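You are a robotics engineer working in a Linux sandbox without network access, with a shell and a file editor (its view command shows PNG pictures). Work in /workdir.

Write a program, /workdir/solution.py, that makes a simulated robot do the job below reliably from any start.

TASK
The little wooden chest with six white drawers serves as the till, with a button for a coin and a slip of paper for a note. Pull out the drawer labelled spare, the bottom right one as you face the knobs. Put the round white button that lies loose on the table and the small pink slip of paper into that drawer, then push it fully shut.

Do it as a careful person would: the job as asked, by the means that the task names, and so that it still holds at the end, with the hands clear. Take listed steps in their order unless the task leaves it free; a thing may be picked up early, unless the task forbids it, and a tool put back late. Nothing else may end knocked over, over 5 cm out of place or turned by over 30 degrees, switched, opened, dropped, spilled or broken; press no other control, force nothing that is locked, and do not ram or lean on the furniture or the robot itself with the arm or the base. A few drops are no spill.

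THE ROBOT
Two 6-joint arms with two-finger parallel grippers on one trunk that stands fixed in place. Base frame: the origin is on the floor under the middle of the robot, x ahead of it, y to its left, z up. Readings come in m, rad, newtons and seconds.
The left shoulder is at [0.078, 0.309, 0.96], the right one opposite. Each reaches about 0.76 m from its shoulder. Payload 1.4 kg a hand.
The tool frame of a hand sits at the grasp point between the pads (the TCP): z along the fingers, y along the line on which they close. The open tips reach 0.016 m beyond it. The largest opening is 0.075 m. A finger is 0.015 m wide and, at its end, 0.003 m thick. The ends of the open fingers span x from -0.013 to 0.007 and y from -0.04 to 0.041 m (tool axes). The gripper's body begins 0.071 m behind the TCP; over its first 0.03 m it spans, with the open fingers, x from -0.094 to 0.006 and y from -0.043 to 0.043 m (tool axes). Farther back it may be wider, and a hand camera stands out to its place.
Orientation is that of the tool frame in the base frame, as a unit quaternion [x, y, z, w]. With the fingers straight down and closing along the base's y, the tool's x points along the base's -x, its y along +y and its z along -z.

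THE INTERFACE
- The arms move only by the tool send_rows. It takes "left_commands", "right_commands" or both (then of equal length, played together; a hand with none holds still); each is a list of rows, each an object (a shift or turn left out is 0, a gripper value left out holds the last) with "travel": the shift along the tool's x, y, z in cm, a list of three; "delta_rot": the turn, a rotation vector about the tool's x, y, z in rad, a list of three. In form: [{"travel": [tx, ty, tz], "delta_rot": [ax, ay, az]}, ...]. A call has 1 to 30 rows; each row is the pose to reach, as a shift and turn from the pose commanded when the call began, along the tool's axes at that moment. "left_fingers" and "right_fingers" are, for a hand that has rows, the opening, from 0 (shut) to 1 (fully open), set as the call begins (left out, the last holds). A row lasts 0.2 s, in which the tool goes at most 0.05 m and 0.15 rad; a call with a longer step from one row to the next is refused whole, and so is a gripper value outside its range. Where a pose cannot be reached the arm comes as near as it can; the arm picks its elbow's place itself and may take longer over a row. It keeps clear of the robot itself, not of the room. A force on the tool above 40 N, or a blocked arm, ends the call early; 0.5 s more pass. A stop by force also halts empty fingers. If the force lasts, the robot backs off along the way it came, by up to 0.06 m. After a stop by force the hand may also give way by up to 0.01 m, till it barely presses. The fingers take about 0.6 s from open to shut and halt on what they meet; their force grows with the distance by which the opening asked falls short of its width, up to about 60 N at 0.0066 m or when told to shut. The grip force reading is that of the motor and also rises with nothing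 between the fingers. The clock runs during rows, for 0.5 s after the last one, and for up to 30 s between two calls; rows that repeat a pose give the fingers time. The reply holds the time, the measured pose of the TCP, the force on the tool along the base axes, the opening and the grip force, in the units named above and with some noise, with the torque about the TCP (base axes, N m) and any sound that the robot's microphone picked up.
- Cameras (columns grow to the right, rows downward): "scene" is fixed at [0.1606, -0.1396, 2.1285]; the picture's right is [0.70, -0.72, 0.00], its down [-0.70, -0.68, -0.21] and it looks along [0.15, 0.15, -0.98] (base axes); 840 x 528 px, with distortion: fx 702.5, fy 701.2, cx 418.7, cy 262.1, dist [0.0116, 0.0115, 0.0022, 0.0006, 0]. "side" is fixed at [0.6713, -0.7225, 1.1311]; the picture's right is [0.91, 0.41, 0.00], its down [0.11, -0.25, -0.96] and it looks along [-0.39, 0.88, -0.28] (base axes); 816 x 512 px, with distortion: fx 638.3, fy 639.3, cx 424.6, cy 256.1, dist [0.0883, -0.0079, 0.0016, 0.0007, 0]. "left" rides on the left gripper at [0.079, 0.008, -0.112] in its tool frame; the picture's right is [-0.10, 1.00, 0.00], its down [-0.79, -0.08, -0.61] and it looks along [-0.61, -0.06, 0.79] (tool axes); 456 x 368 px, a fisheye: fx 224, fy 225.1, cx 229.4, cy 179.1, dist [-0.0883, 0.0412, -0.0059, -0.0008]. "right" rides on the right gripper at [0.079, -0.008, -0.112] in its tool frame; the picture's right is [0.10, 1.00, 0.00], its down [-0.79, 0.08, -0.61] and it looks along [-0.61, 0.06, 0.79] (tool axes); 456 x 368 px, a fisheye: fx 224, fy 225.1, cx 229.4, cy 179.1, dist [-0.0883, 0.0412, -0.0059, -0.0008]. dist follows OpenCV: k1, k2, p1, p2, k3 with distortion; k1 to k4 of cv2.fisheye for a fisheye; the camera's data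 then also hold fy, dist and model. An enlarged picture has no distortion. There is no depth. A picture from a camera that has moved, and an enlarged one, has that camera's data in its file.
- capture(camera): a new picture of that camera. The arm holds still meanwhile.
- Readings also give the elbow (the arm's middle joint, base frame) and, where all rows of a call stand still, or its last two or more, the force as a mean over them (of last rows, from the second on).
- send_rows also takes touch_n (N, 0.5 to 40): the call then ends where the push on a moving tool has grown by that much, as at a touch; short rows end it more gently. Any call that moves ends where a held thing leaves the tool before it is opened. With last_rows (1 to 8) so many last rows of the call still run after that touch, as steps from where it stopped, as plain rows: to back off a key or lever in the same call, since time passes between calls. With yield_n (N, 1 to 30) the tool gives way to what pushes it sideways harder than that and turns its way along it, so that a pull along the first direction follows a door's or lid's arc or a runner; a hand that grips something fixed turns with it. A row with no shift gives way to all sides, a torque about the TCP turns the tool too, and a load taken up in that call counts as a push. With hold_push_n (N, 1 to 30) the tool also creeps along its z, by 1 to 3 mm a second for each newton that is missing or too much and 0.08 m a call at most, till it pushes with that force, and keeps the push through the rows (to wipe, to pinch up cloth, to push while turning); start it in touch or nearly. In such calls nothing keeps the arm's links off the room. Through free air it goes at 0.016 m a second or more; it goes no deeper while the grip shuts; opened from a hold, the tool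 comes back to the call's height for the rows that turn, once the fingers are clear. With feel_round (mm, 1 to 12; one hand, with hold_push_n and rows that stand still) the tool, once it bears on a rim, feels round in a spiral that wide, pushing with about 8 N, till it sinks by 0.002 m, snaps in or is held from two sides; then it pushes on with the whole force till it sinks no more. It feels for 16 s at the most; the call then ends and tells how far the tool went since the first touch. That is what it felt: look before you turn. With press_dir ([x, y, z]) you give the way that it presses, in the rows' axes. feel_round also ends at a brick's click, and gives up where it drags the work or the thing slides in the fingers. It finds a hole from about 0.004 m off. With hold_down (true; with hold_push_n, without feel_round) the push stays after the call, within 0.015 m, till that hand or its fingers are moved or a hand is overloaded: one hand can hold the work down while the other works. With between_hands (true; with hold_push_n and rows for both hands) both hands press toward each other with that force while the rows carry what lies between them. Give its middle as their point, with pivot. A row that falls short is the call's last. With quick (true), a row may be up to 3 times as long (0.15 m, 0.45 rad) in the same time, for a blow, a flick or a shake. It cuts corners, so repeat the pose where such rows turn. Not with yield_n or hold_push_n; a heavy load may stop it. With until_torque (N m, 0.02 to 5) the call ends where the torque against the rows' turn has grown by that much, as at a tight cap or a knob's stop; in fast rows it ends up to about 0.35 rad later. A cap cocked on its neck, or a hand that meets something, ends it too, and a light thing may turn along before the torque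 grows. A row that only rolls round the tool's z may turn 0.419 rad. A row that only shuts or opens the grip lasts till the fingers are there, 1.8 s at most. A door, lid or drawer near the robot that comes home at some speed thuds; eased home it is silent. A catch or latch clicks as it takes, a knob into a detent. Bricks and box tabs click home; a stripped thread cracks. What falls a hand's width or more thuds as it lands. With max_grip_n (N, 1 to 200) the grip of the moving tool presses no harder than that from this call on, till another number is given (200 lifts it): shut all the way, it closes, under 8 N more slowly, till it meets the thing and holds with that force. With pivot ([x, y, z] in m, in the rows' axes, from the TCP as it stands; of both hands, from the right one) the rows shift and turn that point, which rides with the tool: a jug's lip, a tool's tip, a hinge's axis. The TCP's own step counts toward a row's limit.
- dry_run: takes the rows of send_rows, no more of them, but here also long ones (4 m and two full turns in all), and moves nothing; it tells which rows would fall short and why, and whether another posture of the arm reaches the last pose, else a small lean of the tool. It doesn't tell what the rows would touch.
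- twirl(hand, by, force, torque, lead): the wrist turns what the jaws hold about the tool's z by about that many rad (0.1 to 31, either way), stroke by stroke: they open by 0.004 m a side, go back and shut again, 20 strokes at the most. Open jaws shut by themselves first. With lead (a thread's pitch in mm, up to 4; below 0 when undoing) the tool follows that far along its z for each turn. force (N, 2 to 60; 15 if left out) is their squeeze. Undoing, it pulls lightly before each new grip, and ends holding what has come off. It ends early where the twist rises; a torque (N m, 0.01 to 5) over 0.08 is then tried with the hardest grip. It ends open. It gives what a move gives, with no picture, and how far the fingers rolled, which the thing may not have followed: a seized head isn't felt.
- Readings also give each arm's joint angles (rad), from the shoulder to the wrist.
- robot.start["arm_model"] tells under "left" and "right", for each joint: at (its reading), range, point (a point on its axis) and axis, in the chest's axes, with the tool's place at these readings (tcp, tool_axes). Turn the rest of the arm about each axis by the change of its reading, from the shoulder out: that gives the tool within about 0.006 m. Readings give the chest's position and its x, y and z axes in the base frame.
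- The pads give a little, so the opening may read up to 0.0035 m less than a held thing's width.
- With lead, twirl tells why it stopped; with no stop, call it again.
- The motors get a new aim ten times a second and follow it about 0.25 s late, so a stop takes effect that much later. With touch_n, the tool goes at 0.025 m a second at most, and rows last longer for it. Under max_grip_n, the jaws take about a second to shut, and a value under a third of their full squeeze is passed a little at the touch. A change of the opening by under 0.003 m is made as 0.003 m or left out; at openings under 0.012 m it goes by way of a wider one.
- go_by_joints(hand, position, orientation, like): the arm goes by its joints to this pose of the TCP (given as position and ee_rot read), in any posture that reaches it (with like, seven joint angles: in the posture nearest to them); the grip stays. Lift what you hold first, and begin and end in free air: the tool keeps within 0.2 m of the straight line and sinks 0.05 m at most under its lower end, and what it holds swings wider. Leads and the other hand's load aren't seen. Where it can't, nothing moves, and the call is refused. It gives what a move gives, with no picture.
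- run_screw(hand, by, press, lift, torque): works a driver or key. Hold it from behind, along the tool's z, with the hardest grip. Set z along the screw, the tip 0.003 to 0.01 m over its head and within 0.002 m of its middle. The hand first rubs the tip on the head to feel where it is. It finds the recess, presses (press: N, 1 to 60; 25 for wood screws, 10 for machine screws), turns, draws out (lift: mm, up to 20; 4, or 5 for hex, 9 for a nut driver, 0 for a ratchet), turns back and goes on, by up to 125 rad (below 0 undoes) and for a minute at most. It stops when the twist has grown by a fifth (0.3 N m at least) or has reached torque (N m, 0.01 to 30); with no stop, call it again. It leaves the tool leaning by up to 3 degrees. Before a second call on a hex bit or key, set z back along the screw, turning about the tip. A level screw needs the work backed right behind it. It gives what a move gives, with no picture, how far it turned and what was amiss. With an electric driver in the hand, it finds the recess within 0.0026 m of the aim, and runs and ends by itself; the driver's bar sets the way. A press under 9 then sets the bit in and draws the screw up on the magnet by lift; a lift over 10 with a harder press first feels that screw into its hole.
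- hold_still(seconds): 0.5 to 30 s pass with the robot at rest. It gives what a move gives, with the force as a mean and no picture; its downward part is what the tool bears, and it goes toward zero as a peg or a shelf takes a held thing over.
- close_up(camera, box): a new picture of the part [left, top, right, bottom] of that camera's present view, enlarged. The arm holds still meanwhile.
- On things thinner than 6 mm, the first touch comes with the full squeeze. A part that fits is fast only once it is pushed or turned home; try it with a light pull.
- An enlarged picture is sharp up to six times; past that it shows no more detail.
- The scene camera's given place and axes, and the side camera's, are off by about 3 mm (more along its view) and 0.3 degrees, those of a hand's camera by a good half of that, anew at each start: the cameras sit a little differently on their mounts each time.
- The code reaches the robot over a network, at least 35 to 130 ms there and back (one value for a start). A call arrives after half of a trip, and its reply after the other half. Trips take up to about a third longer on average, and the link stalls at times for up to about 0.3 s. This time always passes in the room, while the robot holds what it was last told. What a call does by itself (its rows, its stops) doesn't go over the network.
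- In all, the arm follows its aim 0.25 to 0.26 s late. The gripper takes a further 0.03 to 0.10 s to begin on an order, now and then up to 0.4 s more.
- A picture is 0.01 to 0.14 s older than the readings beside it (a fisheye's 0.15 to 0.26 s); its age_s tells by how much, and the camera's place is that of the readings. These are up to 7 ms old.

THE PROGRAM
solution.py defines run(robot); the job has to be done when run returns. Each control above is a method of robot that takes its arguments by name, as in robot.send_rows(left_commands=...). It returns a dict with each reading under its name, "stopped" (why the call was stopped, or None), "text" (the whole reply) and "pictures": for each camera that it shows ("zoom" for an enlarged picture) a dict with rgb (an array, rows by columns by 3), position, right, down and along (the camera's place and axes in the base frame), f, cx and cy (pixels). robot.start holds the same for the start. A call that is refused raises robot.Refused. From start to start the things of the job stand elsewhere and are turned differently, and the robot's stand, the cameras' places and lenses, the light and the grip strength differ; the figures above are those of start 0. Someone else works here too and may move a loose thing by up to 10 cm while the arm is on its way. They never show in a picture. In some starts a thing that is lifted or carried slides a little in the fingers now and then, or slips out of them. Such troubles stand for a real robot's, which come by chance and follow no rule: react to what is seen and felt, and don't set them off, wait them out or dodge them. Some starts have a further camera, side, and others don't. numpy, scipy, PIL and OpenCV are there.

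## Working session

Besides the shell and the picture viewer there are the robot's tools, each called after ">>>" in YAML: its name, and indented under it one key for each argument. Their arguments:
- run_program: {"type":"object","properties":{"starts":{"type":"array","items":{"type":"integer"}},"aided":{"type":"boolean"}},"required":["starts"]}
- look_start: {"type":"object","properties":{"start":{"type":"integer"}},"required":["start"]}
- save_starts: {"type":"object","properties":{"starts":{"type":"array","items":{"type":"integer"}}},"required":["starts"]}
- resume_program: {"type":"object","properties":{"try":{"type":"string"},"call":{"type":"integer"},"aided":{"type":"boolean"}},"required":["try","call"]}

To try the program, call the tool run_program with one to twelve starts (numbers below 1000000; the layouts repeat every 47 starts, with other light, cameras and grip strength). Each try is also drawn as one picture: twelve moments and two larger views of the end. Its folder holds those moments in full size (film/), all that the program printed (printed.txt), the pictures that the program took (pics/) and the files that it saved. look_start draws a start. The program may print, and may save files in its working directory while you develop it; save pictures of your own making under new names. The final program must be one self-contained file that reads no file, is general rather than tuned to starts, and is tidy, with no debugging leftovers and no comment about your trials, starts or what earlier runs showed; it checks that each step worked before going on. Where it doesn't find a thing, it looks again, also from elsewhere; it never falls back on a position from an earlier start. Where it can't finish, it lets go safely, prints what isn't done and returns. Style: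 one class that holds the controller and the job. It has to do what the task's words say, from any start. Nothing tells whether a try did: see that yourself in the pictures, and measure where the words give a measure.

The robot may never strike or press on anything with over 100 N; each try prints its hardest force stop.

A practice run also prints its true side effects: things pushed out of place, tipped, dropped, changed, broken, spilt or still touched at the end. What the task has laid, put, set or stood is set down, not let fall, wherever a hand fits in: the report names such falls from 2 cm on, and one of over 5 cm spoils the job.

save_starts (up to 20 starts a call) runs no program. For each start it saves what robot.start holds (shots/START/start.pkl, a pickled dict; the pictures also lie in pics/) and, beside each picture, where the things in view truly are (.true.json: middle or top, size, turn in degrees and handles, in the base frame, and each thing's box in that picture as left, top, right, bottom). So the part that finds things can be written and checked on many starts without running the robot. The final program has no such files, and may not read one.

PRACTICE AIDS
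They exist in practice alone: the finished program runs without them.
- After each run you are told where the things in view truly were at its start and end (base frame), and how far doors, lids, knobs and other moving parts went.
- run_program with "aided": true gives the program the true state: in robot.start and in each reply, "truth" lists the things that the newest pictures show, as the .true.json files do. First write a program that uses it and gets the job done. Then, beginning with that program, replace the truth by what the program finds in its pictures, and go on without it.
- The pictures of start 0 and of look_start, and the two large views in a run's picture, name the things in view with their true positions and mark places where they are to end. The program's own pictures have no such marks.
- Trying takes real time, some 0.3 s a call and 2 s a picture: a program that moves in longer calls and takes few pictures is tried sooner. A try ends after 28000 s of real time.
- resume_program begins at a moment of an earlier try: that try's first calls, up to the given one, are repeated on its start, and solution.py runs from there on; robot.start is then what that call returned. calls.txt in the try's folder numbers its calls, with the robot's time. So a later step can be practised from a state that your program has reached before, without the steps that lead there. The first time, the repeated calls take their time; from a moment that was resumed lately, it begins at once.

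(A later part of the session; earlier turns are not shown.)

```bash
cd /workdir && sed -n 331,780p solution.py
```

```text
    return sample(log_colours(picture, blur), project(picture, carry(inverse(camera), points)))


def level_grid(low, high, z, cell):
    x, y = np.meshgrid(np.arange(low[0], high[0], cell), np.arange(low[1], high[1], cell))
    return np.stack([x, y, np.full_like(x, z)], -1)


def outline_in_picture(picture, camera, outline):
    """An outline's pixels, its normals toward the lighter side, and where that side is known."""
    points, along, lighter = outline.transpose(1, 0, 2)
    view = inverse(camera)
    pixels = project(picture, carry(view, points))
    along = unit(project(picture, carry(view, points + 1e-3 * along)) - pixels)
    normals = np.c_[-along[:, 1], along[:, 0]]
    side = ((project(picture, carry(view, points + 1e-3 * lighter)) - pixels) * normals).sum(1)
    return pixels, normals * np.where(side < 0, -1, 1)[:, None], lighter.any(1)


def edge_strength(image, pixels, reach, signed):
    """How well the image rises from pixels - reach to pixels + reach, at most 1."""
    high, low = sample(image, pixels + reach), sample(image, pixels - reach)
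    rise = np.nan_to_num(10 * (high - low) / (high + low))
    return np.clip(np.where(signed, rise, 0.5 * np.abs(rise)), -1, 1)


def nearest_edges(image, pixels, normals, signed, reach):
    """For each pixel, how far along its normal the best step in the image lies, and whether there is one."""
    steps = np.arange(-reach, reach + 0.01, 0.25)
    track = pixels[:, None] + steps[None, :, None] * normals[:, None]
    rise = np.nan_to_num(sample(image, track + 0.8 * normals[:, None]) - sample(image, track - 0.8 * normals[:, None]))
    level = np.nan_to_num(sample(image, track), nan=1e3).mean(1, keepdims=True)
    rise = np.where(signed[:, None], rise, np.abs(rise)) / level
    peak = np.zeros_like(rise)
    peak[:, 1:-1] = rise[:, 1:-1] * ((rise[:, 1:-1] >= rise[:, :-2]) & (rise[:, 1:-1] >= rise[:, 2:]))
    best = (np.sqrt(np.maximum(peak, 0)) * np.exp(-0.5 * (steps / reach) ** 2)).argmax(1)
    return steps[best], peak[np.arange(len(best)), best] > 0.03


def fit_outline(picture, weights, outline, camera, prior, change):
    """Refine a guess at the camera's error, so that the outline falls on the picture's edges.
    Returns the share of the outline that does, the error and its spread."""
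    stiffness, nudges = np.linalg.inv(prior), 1e-5 * np.eye(6)[:, None]
    per_mm = picture["f"] * 1e-3 / np.median(carry(inverse(camera), outline[:, 0])[:, 2])
    for reach in (5.0, 4.0, 3.0, 2.0, 1.5, 1.5):
        image, moved = lightness(picture, weights, max(0.8, 0.2 * reach * per_mm)), nudged(camera, change)
        pixels, normals, signed = outline_in_picture(picture, moved, outline)
        misses, found = nearest_edges(image, pixels, normals, signed, reach * per_mm + 1)
        local = carry(inverse(moved), outline[:, 0])
        drift = project(picture, local - np.cross(nudges[..., :3], local) - nudges[..., 3:]) - pixels
        rates = (drift * normals).sum(-1).T / 1e-5
        noise, step = max(0.5, 0.25 * reach * per_mm), np.zeros(6)
        for _ in range(6):
            left = misses - rates @ step
            trust = found / (noise**2 + left**2) / 8
            normal = rates.T @ (rates * trust[:, None]) + stiffness
            step = np.linalg.solve(normal, rates.T @ (trust * misses) - stiffness @ change)
        change = change + step
    return (found & (np.abs(left) < max(1.0, 0.8 * per_mm))).mean(), change, np.linalg.inv(normal)


def rough_camera_errors(picture, outline, camera, prior):
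    """A few good guesses at the camera's error, by a random search that narrows down."""
    local = carry(inverse(camera), outline[:, 0])
    per_mm = picture["f"] * 1e-3 / np.median(local[:, 2])
    _, normals, signed = outline_in_picture(picture, camera, outline)
    random = np.random.default_rng(0)
    guesses, spread = np.zeros((1, 6)), 1.5 * prior
    for width, best in ((4.0, 400), (3.0, 100), (2.0, 40), (1.5, 5)):
        guesses = np.repeat(guesses, 4000 // len(guesses), 0) + random.multivariate_normal(np.zeros(6), spread, 4000)
        image = lightness(picture, (0, 0.25, 1), max(1.0, 0.6 * width * per_mm))
        pixels = project(picture, local - np.cross(guesses[:, None, :3], local) - guesses[:, None, 3:])
        scores = edge_strength(image, pixels, width * per_mm * normals, signed).mean(1)
        guesses, spread = guesses[np.argsort(-scores)[:best]], prior * (width / 14) ** 2
    return guesses


def chest_in_picture(picture):
    """Find the chest's top in a fixed camera's picture: a smooth oblong with an edge all round.
    Returns how well it fits, and x, y and yaw of the chest's frame, with the knobs toward the robot."""
    cell, half = 0.003, 0.6
    length, width = np.round((CASE_HI - CASE_LO)[:2] / cell).astype(int).tolist()
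    grid = level_grid((-half, -half), (half, half), 0.0, cell)
    middle = np.array([0.42, 0.0, TABLE_Z + CASE_HI[2]])
    top, found = colours_at(picture, camera_pose(picture), grid + middle), []

    def edges(view, along, apart):
        step = np.nan_to_num(np.roll(view, -1, 0) - np.roll(view, 1, 0))
        strength = cv2.blur(np.minimum(5 * np.linalg.norm(cv2.blur(step, (9, 1)), axis=2), 1), (along - 8, 1))
        return np.roll(strength, apart // 2, 0) + np.roll(strength, -(apart // 2), 0)

    for yaw in np.radians(np.arange(-179.0, 0.0, 2.0)):
        spin = cv2.getRotationMatrix2D((half / cell, half / cell), np.degrees(yaw), 1)
        view = cv2.warpAffine(top, spin, top.shape[1::-1], borderValue=(np.nan,) * 3)
        rough = sum(weight * np.linalg.norm(np.roll(view, 1, axis) - np.roll(view, -1, axis), axis=2)
                    for axis, weight in ((0, 1.7), (1, 3.3)))
        rough = cv2.blur(np.minimum(np.nan_to_num(rough, nan=1), 1), (length - 8, width - 8))
        score = 0.3 * edges(view, length, width) + 0.2 * edges(view.transpose(1, 0, 2), width, length).T - 0.7 * rough
        score = cv2.GaussianBlur(score, (0, 0), 0.6) * (np.linalg.norm(grid, axis=2) < 0.35)
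        place = middle + turn(Z * yaw) @ (grid.reshape(-1, 3)[score.argmax()] - (CASE_LO + CASE_HI) / 2)
        found.append((score.max(), place[0], place[1], yaw))
    return max(found)


def match_flat(view, thing, angles, cell):
    """The best place of a thing that is lighter than its ground, in a plan view of log colours.
    Returns how much of its rim shows, its row and column, and its angle."""
    reach = cell + 0.0009
    pad = int((np.linalg.norm(SLIP_HALF) + reach) / cell) + 1
    padded = np.pad(view, ((pad, pad), (pad, pad), (0, 0)), constant_values=np.nan).transpose(2, 0, 1).copy()
    height, width = view.shape[:2]

    def window(offset):
        column, row = pad + np.round(offset / cell).astype(int)
        return padded[:, row:row + height, column:column + width]

    found = []
    for angle in angles:
        points, outward = flat_outline(thing, angle)
        rises = np.array([(window(point - reach * normal) - window(point + reach * normal)).max(0)
                          for point, normal in zip(points, outward)])
        score = np.nansum(np.tanh(rises / 0.25), 0) / np.maximum(np.isfinite(rises).sum(0), 0.8 * len(points))
        score = cv2.GaussianBlur(score, (0, 0), 0.35 * reach / cell)
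        found.append((score.max(), *np.unravel_index(score.argmax(), score.shape), angle))
    return max(found)


class Till:
    """The controller of the right arm, and the job."""

    def __init__(self, robot):
        self.robot, self.reading = robot, robot.start
        self.troubles = (RuntimeError, robot.Refused)
        model = robot.start["arm_model"]["right"]
        trunk = frame(np.array(robot.start["chest axes"]).T, robot.start["chest position"])
        self.home = np.array(model["at"])[JOINTS]
        self.limits = np.array(model["range"])[JOINTS]
        self.pivots = carry(trunk, np.array(model["point"])[JOINTS])
        self.axes = unit(np.array(model["axis"])[JOINTS] @ trunk[:3, :3].T)
        self.tool = trunk @ frame(Rotation.from_matrix(np.array(model["tool_axes"]).T).as_matrix(), model["tcp"])
        self.lens = robot.start["pictures"]["right"]
        self.mount = inverse(self.read_pose()) @ camera_pose(self.lens)
        self.aim = self.read_pose()
        self.state = self.spread = self.seen_at = None
        self.drawn, self.seen_shut = 0.0, False
        self.edge = -1.0
        self.held, self.load = None, np.zeros((0, 3))
        self.spots = {BUTTON: None, SLIP: None}
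        self.stowed = set()

    # ------------------------------------------------------------ the arm's model

    def joints(self):
        return np.array(self.reading["right_joint angles"])[JOINTS]

    def opening(self):
        return self.reading["right_grip_width"]

    def read_pose(self, hand="right"):
        return frame(Rotation.from_quat(self.reading[hand + "_ee_rot"]).as_matrix(), self.reading[hand + "_position"])

    def forward(self, joints):
        """The tool's pose, and the joints' pivots and axes, in the base frame."""
        pose, pivots, axes = np.eye(4), [], []
        for axis, pivot, rotation in zip(self.axes, self.pivots, turn(self.axes * (joints - self.home)[:, None])):
            pivots.append(pose[:3, :3] @ pivot + pose[:3, 3])
            axes.append(pose[:3, :3] @ axis)
            pose = pose @ frame(rotation, pivot - rotation @ pivot)
        return pose @ self.tool, np.array(pivots), np.array(axes)

    def reset_calibration(self, x, y, yaw):
        """The state holds six joint offsets, the chest's x, y, z and yaw, and the play of the six joints."""
        self.state = np.r_[np.zeros(6), x, y, TABLE_Z, yaw, np.zeros(6)]
        self.spread = np.diag(np.r_[OFFSET_SD, PLAY_SD] ** 2)
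        self.seen_at = self.joints()

    def chest(self, state=None):
        state = self.state if state is None else state
        return frame(turn(Z * state[9]), state[6:9])

    def fading(self, joints):
        """What is left of the play that was last seen, once the arm has moved to these joints."""
        return np.exp(-np.linalg.norm(joints - self.seen_at) / 0.5)

    def true_joints(self, joints, state=None):
        state = self.state if state is None else state
        return joints + state[:6] + state[10:] * self.fading(joints)

    def pose(self, state=None):
        """Where the right hand truly is."""
        joints = self.joints()
        error = self.forward(self.true_joints(joints, state))[0] @ inverse(self.forward(joints)[0])
        return inverse(self.chest(state)) @ error @ self.read_pose()

    def tips(self):
        return carry(self.pose(), TIP)

    def solve(self, goal, joints):
        """The joint readings near these that put the hand at goal, and how far they fall short."""
        goal = self.chest() @ goal
        for _ in range(30):
            pose, pivots, axes = self.forward(self.true_joints(joints))
            error = np.r_[goal[:3, 3] - pose[:3, 3], 0.2 * turn_of(goal[:3, :3] @ pose[:3, :3].T)]
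            if np.linalg.norm(error) < 5e-5:
                break
            jacobian = np.vstack([np.cross(axes, pose[:3, 3] - pivots).T, 0.2 * axes.T])
            step = jacobian.T @ np.linalg.solve(jacobian @ jacobian.T + 1e-4 * np.eye(6), error)
            joints = np.clip(joints + step * min(1, 0.5 / np.abs(step).max()), *self.limits.T)
        return joints, np.linalg.norm(error)

    def slack(self, poses, spare=0.07):
        """How much room the arm has in the worst of these poses before it is too stretched to move finely.
        Minus infinity unless it takes them all with some spare angle, and its wrist off the robot's beam."""
        joints, bend = self.home, np.pi
        for pose in poses:
            joints, short = self.solve(pose, joints)
            if short > 5e-4 or np.any(np.abs(self.limits - joints[:, None]) < spare) \
                    or box_distance(self.forward(joints)[1][3:], [(BEAM_LO, BEAM_HI)]) < 0.065:
                return -np.inf
            bend = min(bend, joints[2])
        return 0.035 * (bend - STRETCHED)

    def within_reach(self, poses, spare=0.07):
        return self.slack(poses, spare) > -np.inf

    def clearance(self, poses, opening, boxes=None):
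        """How far the hand and its load stay from the chest, the table and the robot's beam."""
        hand = hand_points(round(opening, 3))
        boxes = chest_boxes(self.drawn) if boxes is None else boxes
        points = np.array([carry(pose, np.r_[hand, self.load]) for pose in poses])
        body = points[:, :len(hand)][:, hand[:, 2] < -0.025].reshape(-1, 3)
        points = points.reshape(-1, 3)
        return min(box_distance(points, boxes), box_distance(body, [((-1, self.edge, -0.04), (1, 1, 0))]) - 0.008,
                   box_distance(carry(self.chest(), points), [(BEAM_LO, BEAM_HI)]) - 0.008)

    def roomiest(self, ways, opening, enough, least, boxes=None):
        """Of these lists of poses, the first with enough room for the hand and the arm, or else the one
        with the most. None where even that is under least."""
        tight = []
        for way in ways:
            room = self.clearance(way, opening, boxes)
            if room >= enough and self.slack(way) >= enough:
                return way
            tight.append((room, way))
        best = None
        for room, way in sorted(tight, key=lambda entry: -entry[0]):
            if room > least and (room := min(room, self.slack(way))) > least:
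                best, least = way, room
        return best

    # ------------------------------------------------------------ moving

    def play(self, hand, steps, **options):
        rows = [{"travel": (100 * step[:3, 3]).tolist(), "delta_rot": turn_of(step[:3, :3]).tolist()} for step in steps]
        self.reading = self.robot.send_rows(**{hand + "_commands": rows}, **options)
        return self.reading["stopped"]

    def send(self, poses, opening=None, **options):
        """Play a row for each pose, as steps from where the hand is. Returns why it stopped, if it did."""
        joints = self.solve(self.pose(), self.joints())[0]
        origin, steps = inverse(self.forward(joints)[0]), []
        for pose in poses:
            joints = self.solve(pose, joints)[0]
            steps.append(origin @ self.forward(joints)[0])
        if opening is not None:
            options = {"right_fingers": opening / MAX_OPENING, "max_grip_n": 200, **options}
        stopped = self.play("right", steps, **options)
        self.aim = self.read_pose() if stopped else self.aim @ steps[-1]
        return stopped

    def glide(self, goal, step=0.025, **options):
        poses = between(self.pose(), goal, step)
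        while len(poses) > 30:
            stopped = self.send(poses[:30], **options)
            if stopped:
                return stopped
            poses = between(self.pose(), goal, step)
        return self.send(poses, **options)

    def settle(self, goal, within=0.001):
        """In free air, correct for the joints' sag and friction till the hand is at the goal."""
        for _ in range(4):
            miss = inverse(self.pose()) @ goal
            if np.linalg.norm(miss[:3, 3]) < within and np.linalg.norm(turn_of(miss[:3, :3])) < 15 * within:
                break
            self.glide(goal)
        self.aim = self.read_pose()

    def touch_down(self, goal, press):
        """Come along the fingers to the goal, and sink till the hand is held up by about press. The hand
        keeps going one way, since the joints stick for a stretch wherever they turn round."""
        for back in (0.018, 0.008):
            self.glide(shifted(goal, -back * unit(goal[:3, 2] - Z)), 0.005)
        self.aim = self.read_pose()
        for _ in range(3):
            lower = shifted(goal, Z * (min(0.0, self.pose()[2, 3] - goal[2, 3]) - press))
            if self.glide(lower, 0.003) or self.pose()[2, 3] - lower[2, 3] > press / 2:
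                break

    def strain(self):
        """Since the hand was last free: the pose that it would spring to if nothing held it back."""
        return self.pose() @ inverse(self.read_pose()) @ self.aim

    def relax(self, by):
        """Move off a contact by this much, and let go of the strain in the soft joints first."""
        here = self.pose()
        eased = here @ inverse(self.strain()) @ here
        self.send(between(here, eased, 0.008) + between(eased, shifted(eased, by), 0.008))

    def grip(self, opening, **options):
        return self.send([self.pose()] * 3, opening, **options)

    def route(self, goal, width):
        """The corners of the lowest way to the goal that keeps clear of the chest, or else of the roomiest."""
        start = self.pose()
        ends = [(carry(pose, TIP), self.clearance([pose], width) - 0.002) for pose in (start, goal)]
        joints = (self.joints() + self.solve(goal, self.home)[0]) / 2
        halfway = (inverse(self.chest()) @ self.forward(self.true_joints(joints))[0])[:3, :3]
        middle = tuple((ends[0][0] + ends[1][0])[:2] / 2)
        routes = []
        for height, detour in itertools.product((0.0, 0.05, 0.08, 0.11, 0.14), (None, middle, *DETOURS)):
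            corners = [shifted(pose, Z * max(0.0, height - tips[2])) for pose, (tips, _) in zip((start, goal), ends)]
            if detour:
                level = max(carry(pose, TIP)[2] for pose in corners)
                corners.insert(1, frame(halfway, (*detour, level) - halfway @ TIP))
            poses = through([start, *corners, goal], 0.012)
            rooms = np.array([self.clearance([pose], width) for pose in poses])
            wanted = [min(0.018, *(room + 0.25 * np.linalg.norm(carry(pose, TIP) - tips) for tips, room in ends))
                      for pose in poses]
            if np.all(rooms > np.minimum(wanted, 0.004) - 0.002) and self.within_reach([*poses[2::3], goal], 0.0):
                routes.append((np.min(rooms - wanted), [*corners, goal]))
                if routes[-1][0] >= 0:
                    break
        if not routes:
            raise RuntimeError("the hand has no free way")
        return max(routes, key=lambda route: route[0])[1]

    def follow(self, corners, **options):
        """Glide from corner to corner. Returns why the hand stopped, if it did."""
        for last, pose in zip([self.pose(), *corners], corners):
            if not np.allclose(pose, last, atol=1e-3) and (stopped := self.glide(pose, **options)):
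                return stopped
        return None

    def travel(self, goal, opening=None):
        """Go to a pose in free air. Where an opening is given, the fingers are at their narrower one on the way."""
        on_way = None if opening is None or opening > self.opening() else opening
        width = self.opening() if on_way is None else on_way
        stopped = self.follow(self.route(goal, width), opening=on_way)
        if stopped and "force" not in stopped:
            stopped = self.follow(self.route(goal, width), opening=on_way)
        if stopped:
            raise RuntimeError("the hand was stopped on its way")
        if opening is not None and abs(self.opening() - opening) > 0.0008:
            if abs(self.opening() - opening) < 0.004:
                self.grip(min(opening + 0.008, MAX_OPENING))
            self.grip(opening)

    def swing_aside(self, hand, place):
        """Move a hand at its height, without any calibration, to a place (x, y) in the base frame."""
        here = self.read_pose(hand)
        goal = frame(here[:3, :3], (*place, here[2, 3]))
        self.play(hand, [inverse(here) @ pose for pose in between(here, goal, 0.03)])

    # ------------------------------------------------------------ seeing

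    def camera(self, state=None):
        return self.pose(state) @ self.mount

    def capture(self, camera):
        return self.robot.capture(camera=camera)["pictures"][camera]

    def zoom(self, points, margin):
        """An enlarged picture of the hand's camera round these points."""
        pixels = project(self.lens, carry(inverse(self.camera()), points))
        height, width = self.lens["rgb"].shape[:2]
        low = np.clip(pixels.min(0) - margin, (30, 5), (width - 90, height - 65))
        high = np.clip(pixels.max(0) + margin, low + 60, (width - 30, height - 5))
        return self.robot.close_up(camera="right", box=[int(v) for v in (*low, *high)])["pictures"]["zoom"]

    def fit_fingers(self, picture):
        """Correct the camera's place on the hand by where the fingers show in its picture."""
        outline, prior = finger_outline(self.opening()), np.diag(MOUNT_SD**2)
        share, change, _ = max((fit_outline(picture, (1, 0, 0), outline, self.mount, prior, np.r_[0, 0, 0, x, y, 0])
                                for x in (-0.002, 0.002) for y in (-0.002, 0.002)), key=lambda fit: fit[0])
        if share > 0.6:
            self.mount = nudged(self.mount, change)
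        return share > 0.6

    def in_sight(self, picture, camera, outline):
        """The part of an outline that lies in the picture and is not behind the hand."""
        local = carry(inverse(camera), outline[:, 0])
        pixels = project(picture, local)
        return outline[~behind_hand(carry(self.mount, local), self.mount[:3, 3], self.opening()) & (local[:, 2] > 0.03)
                       & (pixels > 4).all(1) & (pixels < np.array(picture["rgb"].shape[1::-1]) - 5).all(1)]

    def take_bearings(self):
        """Match the chest's outlines in the hand's camera, and update the calibration (a Kalman filter)."""
        self.reading = self.robot.hold_still(seconds=0.5)
        keep = np.r_[np.ones(10), np.full(6, self.fading(self.joints()))]
        self.state, self.seen_at = self.state * keep, self.joints()
        self.spread = self.spread * np.outer(keep, keep) + np.diag((1 - keep**2) * np.r_[OFFSET_SD, PLAY_SD] ** 2)
        camera = self.camera()
        changes = [inverse(camera) @ self.camera(self.state + step) for step in 1e-5 * np.eye(16)]
        slopes = np.array([np.r_[turn_of(change[:3, :3]), change[:3, 3]] for change in changes]).T / 1e-5
        prior = slopes @ self.spread @ slopes.T
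        corners = list(itertools.product((CASE_LO[0], CASE_HI[0]), (-0.02, 0.05), (0.0, CASE_HI[2])))
        picture = self.zoom(corners, 8 + 2 * self.lens["f"] * np.sqrt(prior[0, 0] + prior[1, 1]))
        share, change, spread = self.match_chest(picture, camera, prior)
        if share < 0.55:
            return False
        gain, goal = self.spread @ slopes.T @ np.linalg.inv(prior), nudged(camera, change)
        for _ in range(3):
            miss = inverse(self.camera()) @ goal
            self.state = self.state + gain @ np.r_[turn_of(miss[:3, :3]), miss[:3, 3]]
        self.spread = self.spread - gain @ (prior - spread) @ gain.T
        return True

    def face_chest(self):
        """Take bearings where the hand must not go on without them."""
        if not self.take_bearings():
            self.chest_may_have_moved()
            if not self.take_bearings():
                raise RuntimeError("the chest is not where it was")

    def match_chest(self, picture, camera, prior):
        """The best fit of the chest's outline: the share of it found, the camera's error and its spread."""
        def outline_for(change):
            moved = nudged(camera, change)
            return self.in_sight(picture, moved, chest_outline(moved[:3, 3], self.drawn))

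        best = (0.0, np.zeros(6), prior)
        outline = outline_for(best[1])
        if len(outline) >= 60:
            for guess in rough_camera_errors(picture, outline, camera, prior):
                outline = outline_for(guess)
                if len(outline) >= 60:
                    fit = fit_outline(picture, (0, 0.25, 1), outline, camera, prior, guess)
                    best = max(best, fit, key=lambda fit: fit[0])
        return best

    def chest_may_have_moved(self):
        self.spread = self.spread + np.diag(np.r_[np.zeros(6), 0.003, 0.003, 0.0, 0.012, np.zeros(6)] ** 2)

    def hidden(self, points):
        """Which points on the table or the drawer's floor the hand's camera cannot see."""
        camera = self.camera()
        hidden = behind_hand(carry(inverse(self.pose()), points), self.mount[:3, 3], self.opening())
        hidden |= unit(points - camera[:3, 3]) @ camera[:3, 2] < np.cos(FIELD)
        case, *boxes = chest_boxes(self.drawn)
```

```bash
cd /workdir && sed -n 781,1240p solution.py
```

```text
        if points[..., 2].max() < FLOOR_Z:
            boxes += [case, np.array([(-FACE_HALF, -self.drawn, 0.0), (FACE_HALF, 0.01, WALL_TOP)])]
        else:
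            boxes += [(case[0] + Z * (ROWS[1] + FACE_LO), case[1])]
        for low, high in boxes:
            hidden |= behind_box(points, camera[:3, 3], low - 0.001, high + 0.001)
        return hidden

    def shows(self, thing, spot):
        """Whether the thing would show well at this spot."""
        rim = flat_outline(thing, spot[2])[0]
        rim = np.c_[spot[:2] + rim + 0.003 * unit(rim), np.full(len(rim), THICKNESS[thing])]
        return self.hidden(rim).mean() < 0.2 and unit(self.camera()[:3, 3] - rim.mean(0))[2] > 0.4

    def plan_view(self, picture, low, high, z, cell):
        """A level patch as the hand's camera sees it: its points, and log colours with NaN where hidden."""
        grid, camera = level_grid(low, high, z, cell), self.camera()
        per_cell = picture["f"] * cell / np.linalg.norm(grid.mean((0, 1)) - camera[:3, 3])
        view = colours_at(picture, camera, grid, max(0.5, 0.4 * per_cell))
        view[self.hidden(grid)] = np.nan
        return grid, view

    def match_thing(self, thing, picture, low, high, ground, cell, angles, least):
        """The spot (x, y, angle) within these bounds where at least this share of the thing's rim shows, or None."""
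        grid, view = self.plan_view(picture, low, high, ground + THICKNESS[thing], cell)
        score, row, column, angle = match_flat(view, thing, np.radians(angles) if thing == SLIP else [0.0], cell)
        return np.r_[grid[row, column, :2], angle % np.pi] if score > least else None

    def look_at(self, thing, spot):
        """Measure a thing that should lie near the spot in an enlarged picture; None if it is not there."""
        half = 0.03 if thing == BUTTON else 0.048
        low, high = spot[:2] - half, spot[:2] + half
        picture = self.zoom([(x, y, 0.0) for x in (low[0], high[0]) for y in (low[1], high[1])], 3)
        spot = self.match_thing(thing, picture, low, high, 0.0, 0.001, np.arange(0, 180, 6), 0.65)
        if spot is None:
            return None
        low, high = spot[:2] - half + 0.012, spot[:2] + half - 0.012
        angles = np.degrees(spot[2]) + np.arange(-4.5, 5, 1.5)
        return self.match_thing(thing, picture, low, high, 0.0, 0.0004, angles, 0.8)

    def measure_edge(self, picture, x, low, high):
        """How clearly the table's front edge shows near x, for each y in steps from low to high."""
        _, view = self.plan_view(picture, (x - 0.08, low - 0.002), (x + 0.08, high + 0.002), 0.0, 0.0005)
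        step = np.nan_to_num(view[6:] - view[:-6])
        strength = np.tanh(np.linalg.norm(cv2.blur(step, (40, 1)), axis=2) / 0.4)
        rows, columns = np.indices(strength.shape, np.float32)
        lines = [sample(strength, np.stack([columns, rows + slope * (columns - columns.mean())], -1))
                 for slope in np.linspace(-0.04, 0.04, 9)]
        return low - 0.0005 + 0.0005 * np.arange(len(strength)), np.nan_to_num(lines).mean(2).max(0)

    def measure_drawer(self):
        """How far the spare drawer stands out, by its face and knob; None where they do not show."""
        camera = self.camera()
        picture = self.zoom(list(itertools.product((-0.05, 0.05), (-0.125, 0.0), (0.0, 0.06))), 5)
        per_mm = picture["f"] * 1e-3 / np.linalg.norm(camera[:3, 3] - KNOB)
        image, found = log_colours(picture, max(0.8, 0.4 * per_mm)), []
        for drawn in np.arange(-0.003, 0.1, 0.0005):
            outline = self.in_sight(picture, camera, np.array(drawer_outline(camera[:3, 3], -Y * drawn)))
            if len(outline) > 25:
                pixels, normals, _ = outline_in_picture(picture, camera, outline)
                near, far = sample(image, np.array([pixels - 0.8 * per_mm * normals, pixels + 0.8 * per_mm * normals]))
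                found.append((np.tanh(np.linalg.norm(np.nan_to_num(near - far), axis=1) / 0.4).mean(), drawn))
        score, drawn = max(found, default=(0.0, None))
        return drawn if score > 0.5 else None

    def look_from(self, view):
        """Go to a view, with the fingers out of the way. True if it is within reach and the chest shows from there."""
        goal = hand_pose(*view)
        if not self.within_reach([goal], 0.0):
            return False
        if not np.allclose(self.pose(), goal, atol=0.02):
            self.travel(goal, MAX_OPENING)
        return self.take_bearings()

    # ------------------------------------------------------------ finding things

    def find_chest(self):
        if self.reading["left_position"][1] < 0.38:
            self.swing_aside("left", (0.27, 0.45))
        for _ in range(2):
            for camera in ("scene", "side"):
                if camera in self.robot.start["pictures"]:
                    score, *place = chest_in_picture(self.capture(camera))
                    self.reset_calibration(*place)
                    if score > 0.45 and all([self.look_from(view) for view in CHEST_VIEWS]):
                        return
            self.swing_aside("right", (0.27, -0.35))
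        self.state = None
        raise RuntimeError("the chest was not found")

    def find_edge(self):
        """The table's edge is the one line that shows at the same place from two viewpoints."""
        clearness = []
        for view in EDGE_VIEWS:
            self.look_from(view)
            places, clear = self.measure_edge(self.capture("right"), 0.08, -0.21, -0.1)
            clearness.append(cv2.GaussianBlur(clear, (0, 0), 3).ravel())
        self.edge = places[np.prod(clearness, 0).argmax()]

    def locate(self, thing):
        """Where the thing lies on the table. If that is not known, look from one place after another."""
        for view in TABLE_VIEWS:
            if self.spots[thing] is None:
                self.look_from(view)
                spot = self.match_thing(thing, self.capture("right"), (-0.3, self.edge - 0.03), (0.4, 0.2), 0.0, 0.002,
                                        np.arange(0, 180, 15), 0.72)
                self.spots[thing] = None if spot is None else self.look_at(thing, spot)
        return self.spots[thing]

    def in_drawer(self, thing):
        for view in INSIDE_VIEWS:
            if not self.look_from(view):
                continue
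            low, high = (-INNER_HALF - 0.003, -self.drawn), (INNER_HALF + 0.003, CASE_HI[1] - self.drawn)
            picture = self.zoom([(x, y, FLOOR_Z) for x in (low[0], high[0]) for y in (low[1], high[1])], 5)
            if self.match_thing(thing, picture, low, high, FLOOR_Z, 0.001, np.arange(0, 180, 6), 0.72) is not None:
                return True
        return False

    def check_drawer(self):
        """Measure how far the drawer stands out, which the hand may have changed, and the chest's place with it."""
        self.seen_shut = False
        self.chest_may_have_moved()
        for view in FRONT_VIEWS:
            drawn = self.measure_drawer() if self.look_from(view) else None
            if drawn is not None:
                self.drawn = float(drawn) if drawn > 0.0012 else 0.0
                self.seen_shut = self.drawn == 0
                return
        raise RuntimeError("the drawer cannot be seen")

    # ------------------------------------------------------------ working the drawer

    def pull_drawer(self):
        for _ in range(4):
            if self.drawn > DRAWN_OUT - 0.004:
                return
            knob, out = KNOB - Y * self.drawn, -Y * (DRAWN_OUT - self.drawn)
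            grasps = (hand_pose(knob, heading, pitch, 90) for pitch in (70, 66, 62, 58) for heading in (120, 130, 110))
            ways = (approach(shifted(grasp, 0.004 * grasp[:3, 2]), 0.035) for grasp in grasps)
            way = next((way for way in ways if self.within_reach(way + [shifted(pose, out) for pose in way])), None)
            if way is None:
                raise RuntimeError("the knob is out of reach")
            self.travel(way[0], 0.026)
            self.face_chest()
            self.settle(way[1])
            self.glide(way[2], 0.005)
            self.settle(way[2])
            self.grip(0.0, max_grip_n=25)
            if self.opening() > 0.008:
                goal = shifted(self.pose(), out)
                self.glide(shifted(goal, 0.012 * Y), 0.008)
                self.glide(goal, 0.004)
                self.drawn, self.seen_shut = DRAWN_OUT, False
            self.grip(0.026)
            self.relax(-0.03 * way[2][:3, 2])
            self.check_drawer()
        if self.drawn <= DRAWN_OUT - 0.004:
            raise RuntimeError("the drawer does not come out")

    def shut_drawer(self):
        """Ease the drawer home with the shut fingertips on its face, beside the knob."""
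        for beyond in (0.001, 0.002, 0.003, 0.005):
            if self.drawn == 0:
                return
            pushes = (hand_pose((0.031, FACE_Y, 0.03), heading, pitch, 90)
                      for pitch in (62, 55) for heading in (105, 115))
            homes = (shifted(push, Y * (FACE_Y - carry(push, hand_points(0.0))[:, 1].max())) for push in pushes)
            ways = ([shifted(home, -Y * (self.drawn + 0.02)), home] for home in homes)
            way = next((way for way in ways if self.within_reach(way)), None)
            if way is None:
                raise RuntimeError("the drawer's face is out of reach")
            self.travel(way[0], 0.0)
            self.face_chest()
            self.settle(way[0], 0.002)
            for offset, step in ((-0.025, 0.008), (-0.01, 0.003), (beyond, 0.0004), (beyond, 0.0004)):
                if offset > -self.drawn - 0.01 and self.glide(shifted(way[1], offset * Y), step):
                    break
            self.drawn = 0.0
            self.glide(shifted(way[1], (0.0, -0.035, 0.01)), 0.008)
            self.check_drawer()
        if self.drawn:
            raise RuntimeError("the drawer does not shut")

    # ------------------------------------------------------------ sliding things over the table

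    def come_over(self, thing, way, opening):
        """Go to the start of a way to the thing and look at it again. Returns the shift that the way
        needs, or None where the thing is no longer there."""
        spot = self.spots[thing]
        self.travel(way[0], opening)
        self.take_bearings()
        if not self.shows(thing, spot):
            return np.zeros(3)
        self.spots[thing] = seen = self.look_at(thing, spot)
        if seen is None or np.linalg.norm((seen - spot)[:2]) > 0.008:
            return None
        return np.r_[(seen - spot)[:2], 0.0]

    def slip_paths(self, ends):
        """Paths from the slip to one of these ends that keep away from the button."""
        start, button = self.spots[SLIP][:2], self.spots[BUTTON]
        lane = [(start[0] + 0.03, -0.085), (0.09, -0.085)] if start[0] < 0.06 else [(start[0] + 0.04, start[1])]
        paths = [spaced([start, *via, end], 0.018) for end in ends for via in ([], lane)]
        return [path for path in paths if button is None or np.linalg.norm(path - button[:2], axis=1).min() > APART]

    def slide(self, thing, paths, off_middle=0.0, twist=0.0):
        """Press the fingertips on the thing, off its middle along its length, and draw it along one of the
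        paths, turning it by twist (degrees). False where the hand has no room for any of them."""
        spot = self.spots[thing]
        opening, depth = (0.014, 0.004) if thing == SLIP else (0.0, 0.006)
        stances = UPRIGHT + (SLANTED + LEANING if thing == SLIP else LEANING + SLANTED)

        def way_for(path, heading, pitch, lean):
            turns = np.linspace(0, twist, len(path))
            angles = spot[2] + np.radians(turns)
            points = path + off_middle * np.c_[np.cos(angles), np.sin(angles)]
            poses = [touch_pose((*point, THICKNESS[thing]), heading + by - twist / 2, pitch, lean)
                     for point, by in zip(points, turns)]
            return approach(poses[0]) + poses[1:]

        way = self.roomiest((way_for(path, heading, *stance) for stance in stances for heading in HEADINGS
                             for path in paths[:4]), opening, 0.012, 0.0)
        if way is None:
            return False
        shift = self.come_over(thing, way, opening)
        if shift is None:
            return True
        self.touch_down(shifted(way[2], shift), depth)
        legs, onward = through(way[2:], 0.02, 0.15), unit((way[-1] - way[2])[:3, 3] * (1, 1, 0))
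        for count, pose in enumerate(legs + [way[-1]] * 3):
            if count >= len(legs) and onward @ (carry(pose, TIP) - self.tips()) < 0.003:
                break
            press = self.tips()[2] - carry(self.strain(), TIP)[2]
            if self.glide(shifted(pose, Z * (self.tips()[2] - carry(pose, TIP)[2] + press - depth)), 0.006):
                break
        moved = carry(self.pose() @ inverse(shifted(way[2], shift)), (*self.spots[thing][:2], 0.0))
        self.relax(0.02 * Z)
        self.travel(shifted(way[-1], (way[0] - way[2])[:3, 3] + 0.02 * Z))
        self.take_bearings()
        self.spots[thing] = self.look_at(thing, moved)
        return True

    def draw_button_out(self):
        """Slide the button away from the chest, where it lies too close for a grip."""
        spot = self.spots[BUTTON][:2]
        away = unit(spot - np.clip(spot, CASE_LO[:2], CASE_HI[:2]))
        knob = min(((x, KNOB[1]) for x in COLUMNS), key=lambda knob: np.linalg.norm(spot - knob))
        start = spot + 0.003 * unit(away + unit(spot - knob))
        end = start + 0.04 * away + (0.0, -0.035 * abs(away[0]))
        return end[1] > self.edge + 0.02 and self.slide(BUTTON, [spaced([start, end], 0.018)])

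    # ------------------------------------------------------------ taking and laying down

    def way_to_button(self, drawn):
        """The way to a grip on the button's rim, with the fingertips' lowest edge a little short of its middle."""
        grasps = (shifted(touch_pose((*self.spots[BUTTON][:2], 0.0), heading, pitch),
                          turn(Z * np.radians(heading)) @ X * np.interp(pitch, (15, 45), (-0.0055, -0.002)))
                  for heading, pitch in GRASPS)
        return self.roomiest(map(approach, grasps), 0.036, 0.014, 0.008, chest_boxes(drawn))

    def holds(self):
        """Whether the thing that the hand took is still between the fingers."""
        if self.held is not None and self.opening() <= LEAST_GRIP[self.held]:
            print(f"The hand has lost the {self.held}; looking for it.")
            self.set_held()
        return self.held is not None

    def set_held(self, thing=None, load=()):
        """Note what the hand holds, with points on it in tool axes."""
        self.held, self.load = thing, np.reshape(load, (-1, 3))

    def take_button(self):
        """One try at picking up the button. False where the hand has no room for it."""
        way = self.way_to_button(self.drawn)
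        if way is None:
            return self.draw_button_out()
        shift = self.come_over(BUTTON, way, 0.036)
        if shift is None:
            return True
        self.touch_down(shifted(way[2], shift), 0.006)
        self.grip(0.0, max_grip_n=20)
        if LEAST_GRIP[BUTTON] < self.opening() < 0.025:
            rim = np.c_[flat_outline(BUTTON, 0)[0] + carry(way[2], TIP)[:2], np.zeros(24)]
            self.set_held(BUTTON, carry(inverse(way[2]), rim))
        else:
            self.grip(0.036)
        self.spots[BUTTON] = None
        self.relax((way[0] - way[2])[:3, 3])
        return True

    def take_slip(self):
        """One step toward holding the slip: it is slid out over the table's edge, and then taken by
        its faces. False where the hand has no room for it."""
        x, y, angle = self.spots[SLIP]
        askew = 90 - np.degrees(angle)
        if abs(x - STATION_X) > 0.025 or abs(askew) > 20 or self.edge + SLIP_HALF[0] - y < OVERHANG - 0.004:
            twist = np.clip(askew, -45, 45) * (abs(askew) > 8)
            end = (STATION_X, self.edge + (SLIP_HALF[0] - OVERHANG if abs(askew - twist) < 12 else 0.05))
            return self.slide(SLIP, self.slip_paths([end]), 0.008, twist)
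        tips = np.array([x - (y - self.edge + 0.01) / np.tan(angle), self.edge - 0.0025, 0.004])
        grasps = (hand_pose(tips, 90, pitch, 90) for pitch in (72, 68, 64, 60, 55))
        ways = ([shifted(grasp, (0, -0.035, 0.025)), shifted(grasp, -0.03 * Y), grasp] for grasp in grasps)
        way = next((way for way in ways if self.within_reach(way)), None)
        if way is None:
            return False
        self.travel(way[0], 0.032)
        self.take_bearings()
        self.settle(way[1])
        self.glide(shifted(way[2], -0.004 * Y), 0.006)
        self.settle(way[2])
        self.grip(0.0, max_grip_n=30)
        self.spots[SLIP] = None
        juts = y + SLIP_HALF[0] - tips[1]
        self.set_held(SLIP, [TIP + (side, 0.0, along * juts)
                             for side in (-0.016, 0.0, 0.016) for along in (0.1, 0.5, 1.0)])
        self.relax(np.array([0.0, -0.005, 0.04]))
        return True

    def lay_down(self, places, pitches, rise):
        """Carry the held thing to the roomiest of these places, lower it by rise till it touches, and let go.
        False where the thing was lost on the way."""
        wide = 0.027 if self.held == BUTTON else 0.01
        ends = [release_pose(self.held, place, pitch) for pitch in pitches for place in np.array(places)]
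        way = self.roomiest(([shifted(end, np.array([0, -back, rise]) * k / 5) for k in range(5, -1, -1)]
                             for end in ends for back in (0.0, 0.01, 0.02)), wide, 0.02, 0.0)
        if way is None:
            raise RuntimeError(f"the hand has no room to lay the {self.held} down")
        for _ in range(3):
            self.travel(way[0])
            if not self.holds():
                return False
            if self.clearance(way, wide) < 0.02:
                self.face_chest()
            self.settle(way[0])
            laid = not any(self.glide(pose, 0.006) for pose in (way[2], way[4], way[5])) and self.holds()
            if laid:
                self.grip(wide)
                self.set_held()
            for pose in (way[3], way[0]):
                if pose[2, 3] > self.pose()[2, 3]:
                    self.glide(pose, 0.008)
            if not self.holds():
                return laid
        raise RuntimeError(f"the hand is blocked on its way with the {self.held}")

    def lay_aside(self):
        """Lay what the hand holds on a free part of the table."""
        if self.holds():
            others = [spot[:2] for spot in self.spots.values() if spot is not None]
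            free = [rest for rest in BUTTON_RESTS if all(np.linalg.norm(rest - other) > APART for other in others)]
            self.lay_down([(*rest, 0.0) for rest in free], (20, 30), 0.025)

    # ------------------------------------------------------------ the job

    def button_is_handy(self):
        """Whether the button lies clear of the open drawer, where fairly upright fingers get a deep grip on it."""
        x, y, _ = self.spots[BUTTON]
        way = self.way_to_button(DRAWN_OUT) if abs(x) > FACE_HALF + 0.06 or y > 0.02 else None
        return way is not None and -way[-1][2, 2] > np.cos(np.radians(30))

    def lay_out(self):
        """Before the drawer is in the way, bring the things to where the hand gets at them once it is open."""
        for _ in range(10):
            button, slip = (None if thing in self.stowed else self.locate(thing) for thing in (BUTTON, SLIP))
            slip_far = slip is not None and (slip[0] < 0.11 or slip[1] > -0.02)
            paths = self.slip_paths(SLIP_RESTS) if slip_far else None
            awkward = button is not None and (paths == [] or not self.button_is_handy())
            if awkward and self.take_button():
                self.lay_aside()
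            elif not (paths and any(self.slide(SLIP, paths, off_middle) for off_middle in (0.008, -0.014))):
                return

    def stow(self, thing):
        """Get the thing from the table into the open drawer, and see that it lies there. One that does not
        show there counts as stowed only if it was laid on the drawer's floor and is nowhere on the table."""
        if thing == BUTTON:
            take, pitches, rise = self.take_button, (20, 25, 30, 35), 0.055
            places = [(0.0, y, FLOOR_Z) for y in np.arange(-0.066, -0.04, 0.002)]
        else:
            take, pitches, rise = self.take_slip, (25, 32), 0.07
            places = [(x, y, FLOOR_Z) for y in np.arange(-0.06, -0.03, 0.003) for x in (0.018, 0.01)]
        laid = False
        for _ in range(10):
            if self.locate(thing) is None or not take():
                break
            if self.holds():
                laid = self.lay_down(places, pitches, rise)
                if self.in_drawer(thing):
                    self.stowed.add(thing)
                    return
        if self.spots[thing] is None and (laid or self.in_drawer(thing)):
            self.stowed.add(thing)

    def do_round(self):
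        if self.state is None:
            self.find_chest()
            self.check_drawer()
        if len(self.stowed) < 2:
            self.find_edge()
            self.lay_out()
            self.pull_drawer()
        for thing in (BUTTON, SLIP):
            if thing not in self.stowed:
                self.stow(thing)
        self.shut_drawer()
        self.look_from(CHEST_VIEWS[1])

    def let_go(self):
        """Draw the hand back, set down what it may hold, and forget where things were. False if it stays stuck."""
        for _ in range(3):
            try:
                if self.state is not None:
                    if not self.holds():
                        self.grip(min(self.opening() + 0.012, MAX_OPENING))
                    self.glide(approach(self.pose(), 0.03)[0], 0.01)
                    self.lay_aside()
                    self.look_from(CHEST_VIEWS[1])
                self.state, self.spots = None, {BUTTON: None, SLIP: None}
                return True
            except self.troubles as trouble:
                print(f"Stopped while letting go: {trouble}")
        return False

    def undone(self):
        missing = [f"the {thing} is not in the drawer" for thing in (BUTTON, SLIP) if thing not in self.stowed]
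        return missing if self.seen_shut else missing + ["the drawer is not shut"]

    def work(self):
        self.fit_fingers(self.lens)
        for _ in range(4):
            try:
                self.do_round()
            except self.troubles as trouble:
                print(f"Stopped: {trouble}")
                if not self.let_go():
                    break
            if not self.undone():
                print("Done: the button and the slip are in the drawer, and it is shut.")
                return
        print(f"Not done: {'; '.join(self.undone())}.")


def run(robot):
    Till(robot).work()
```

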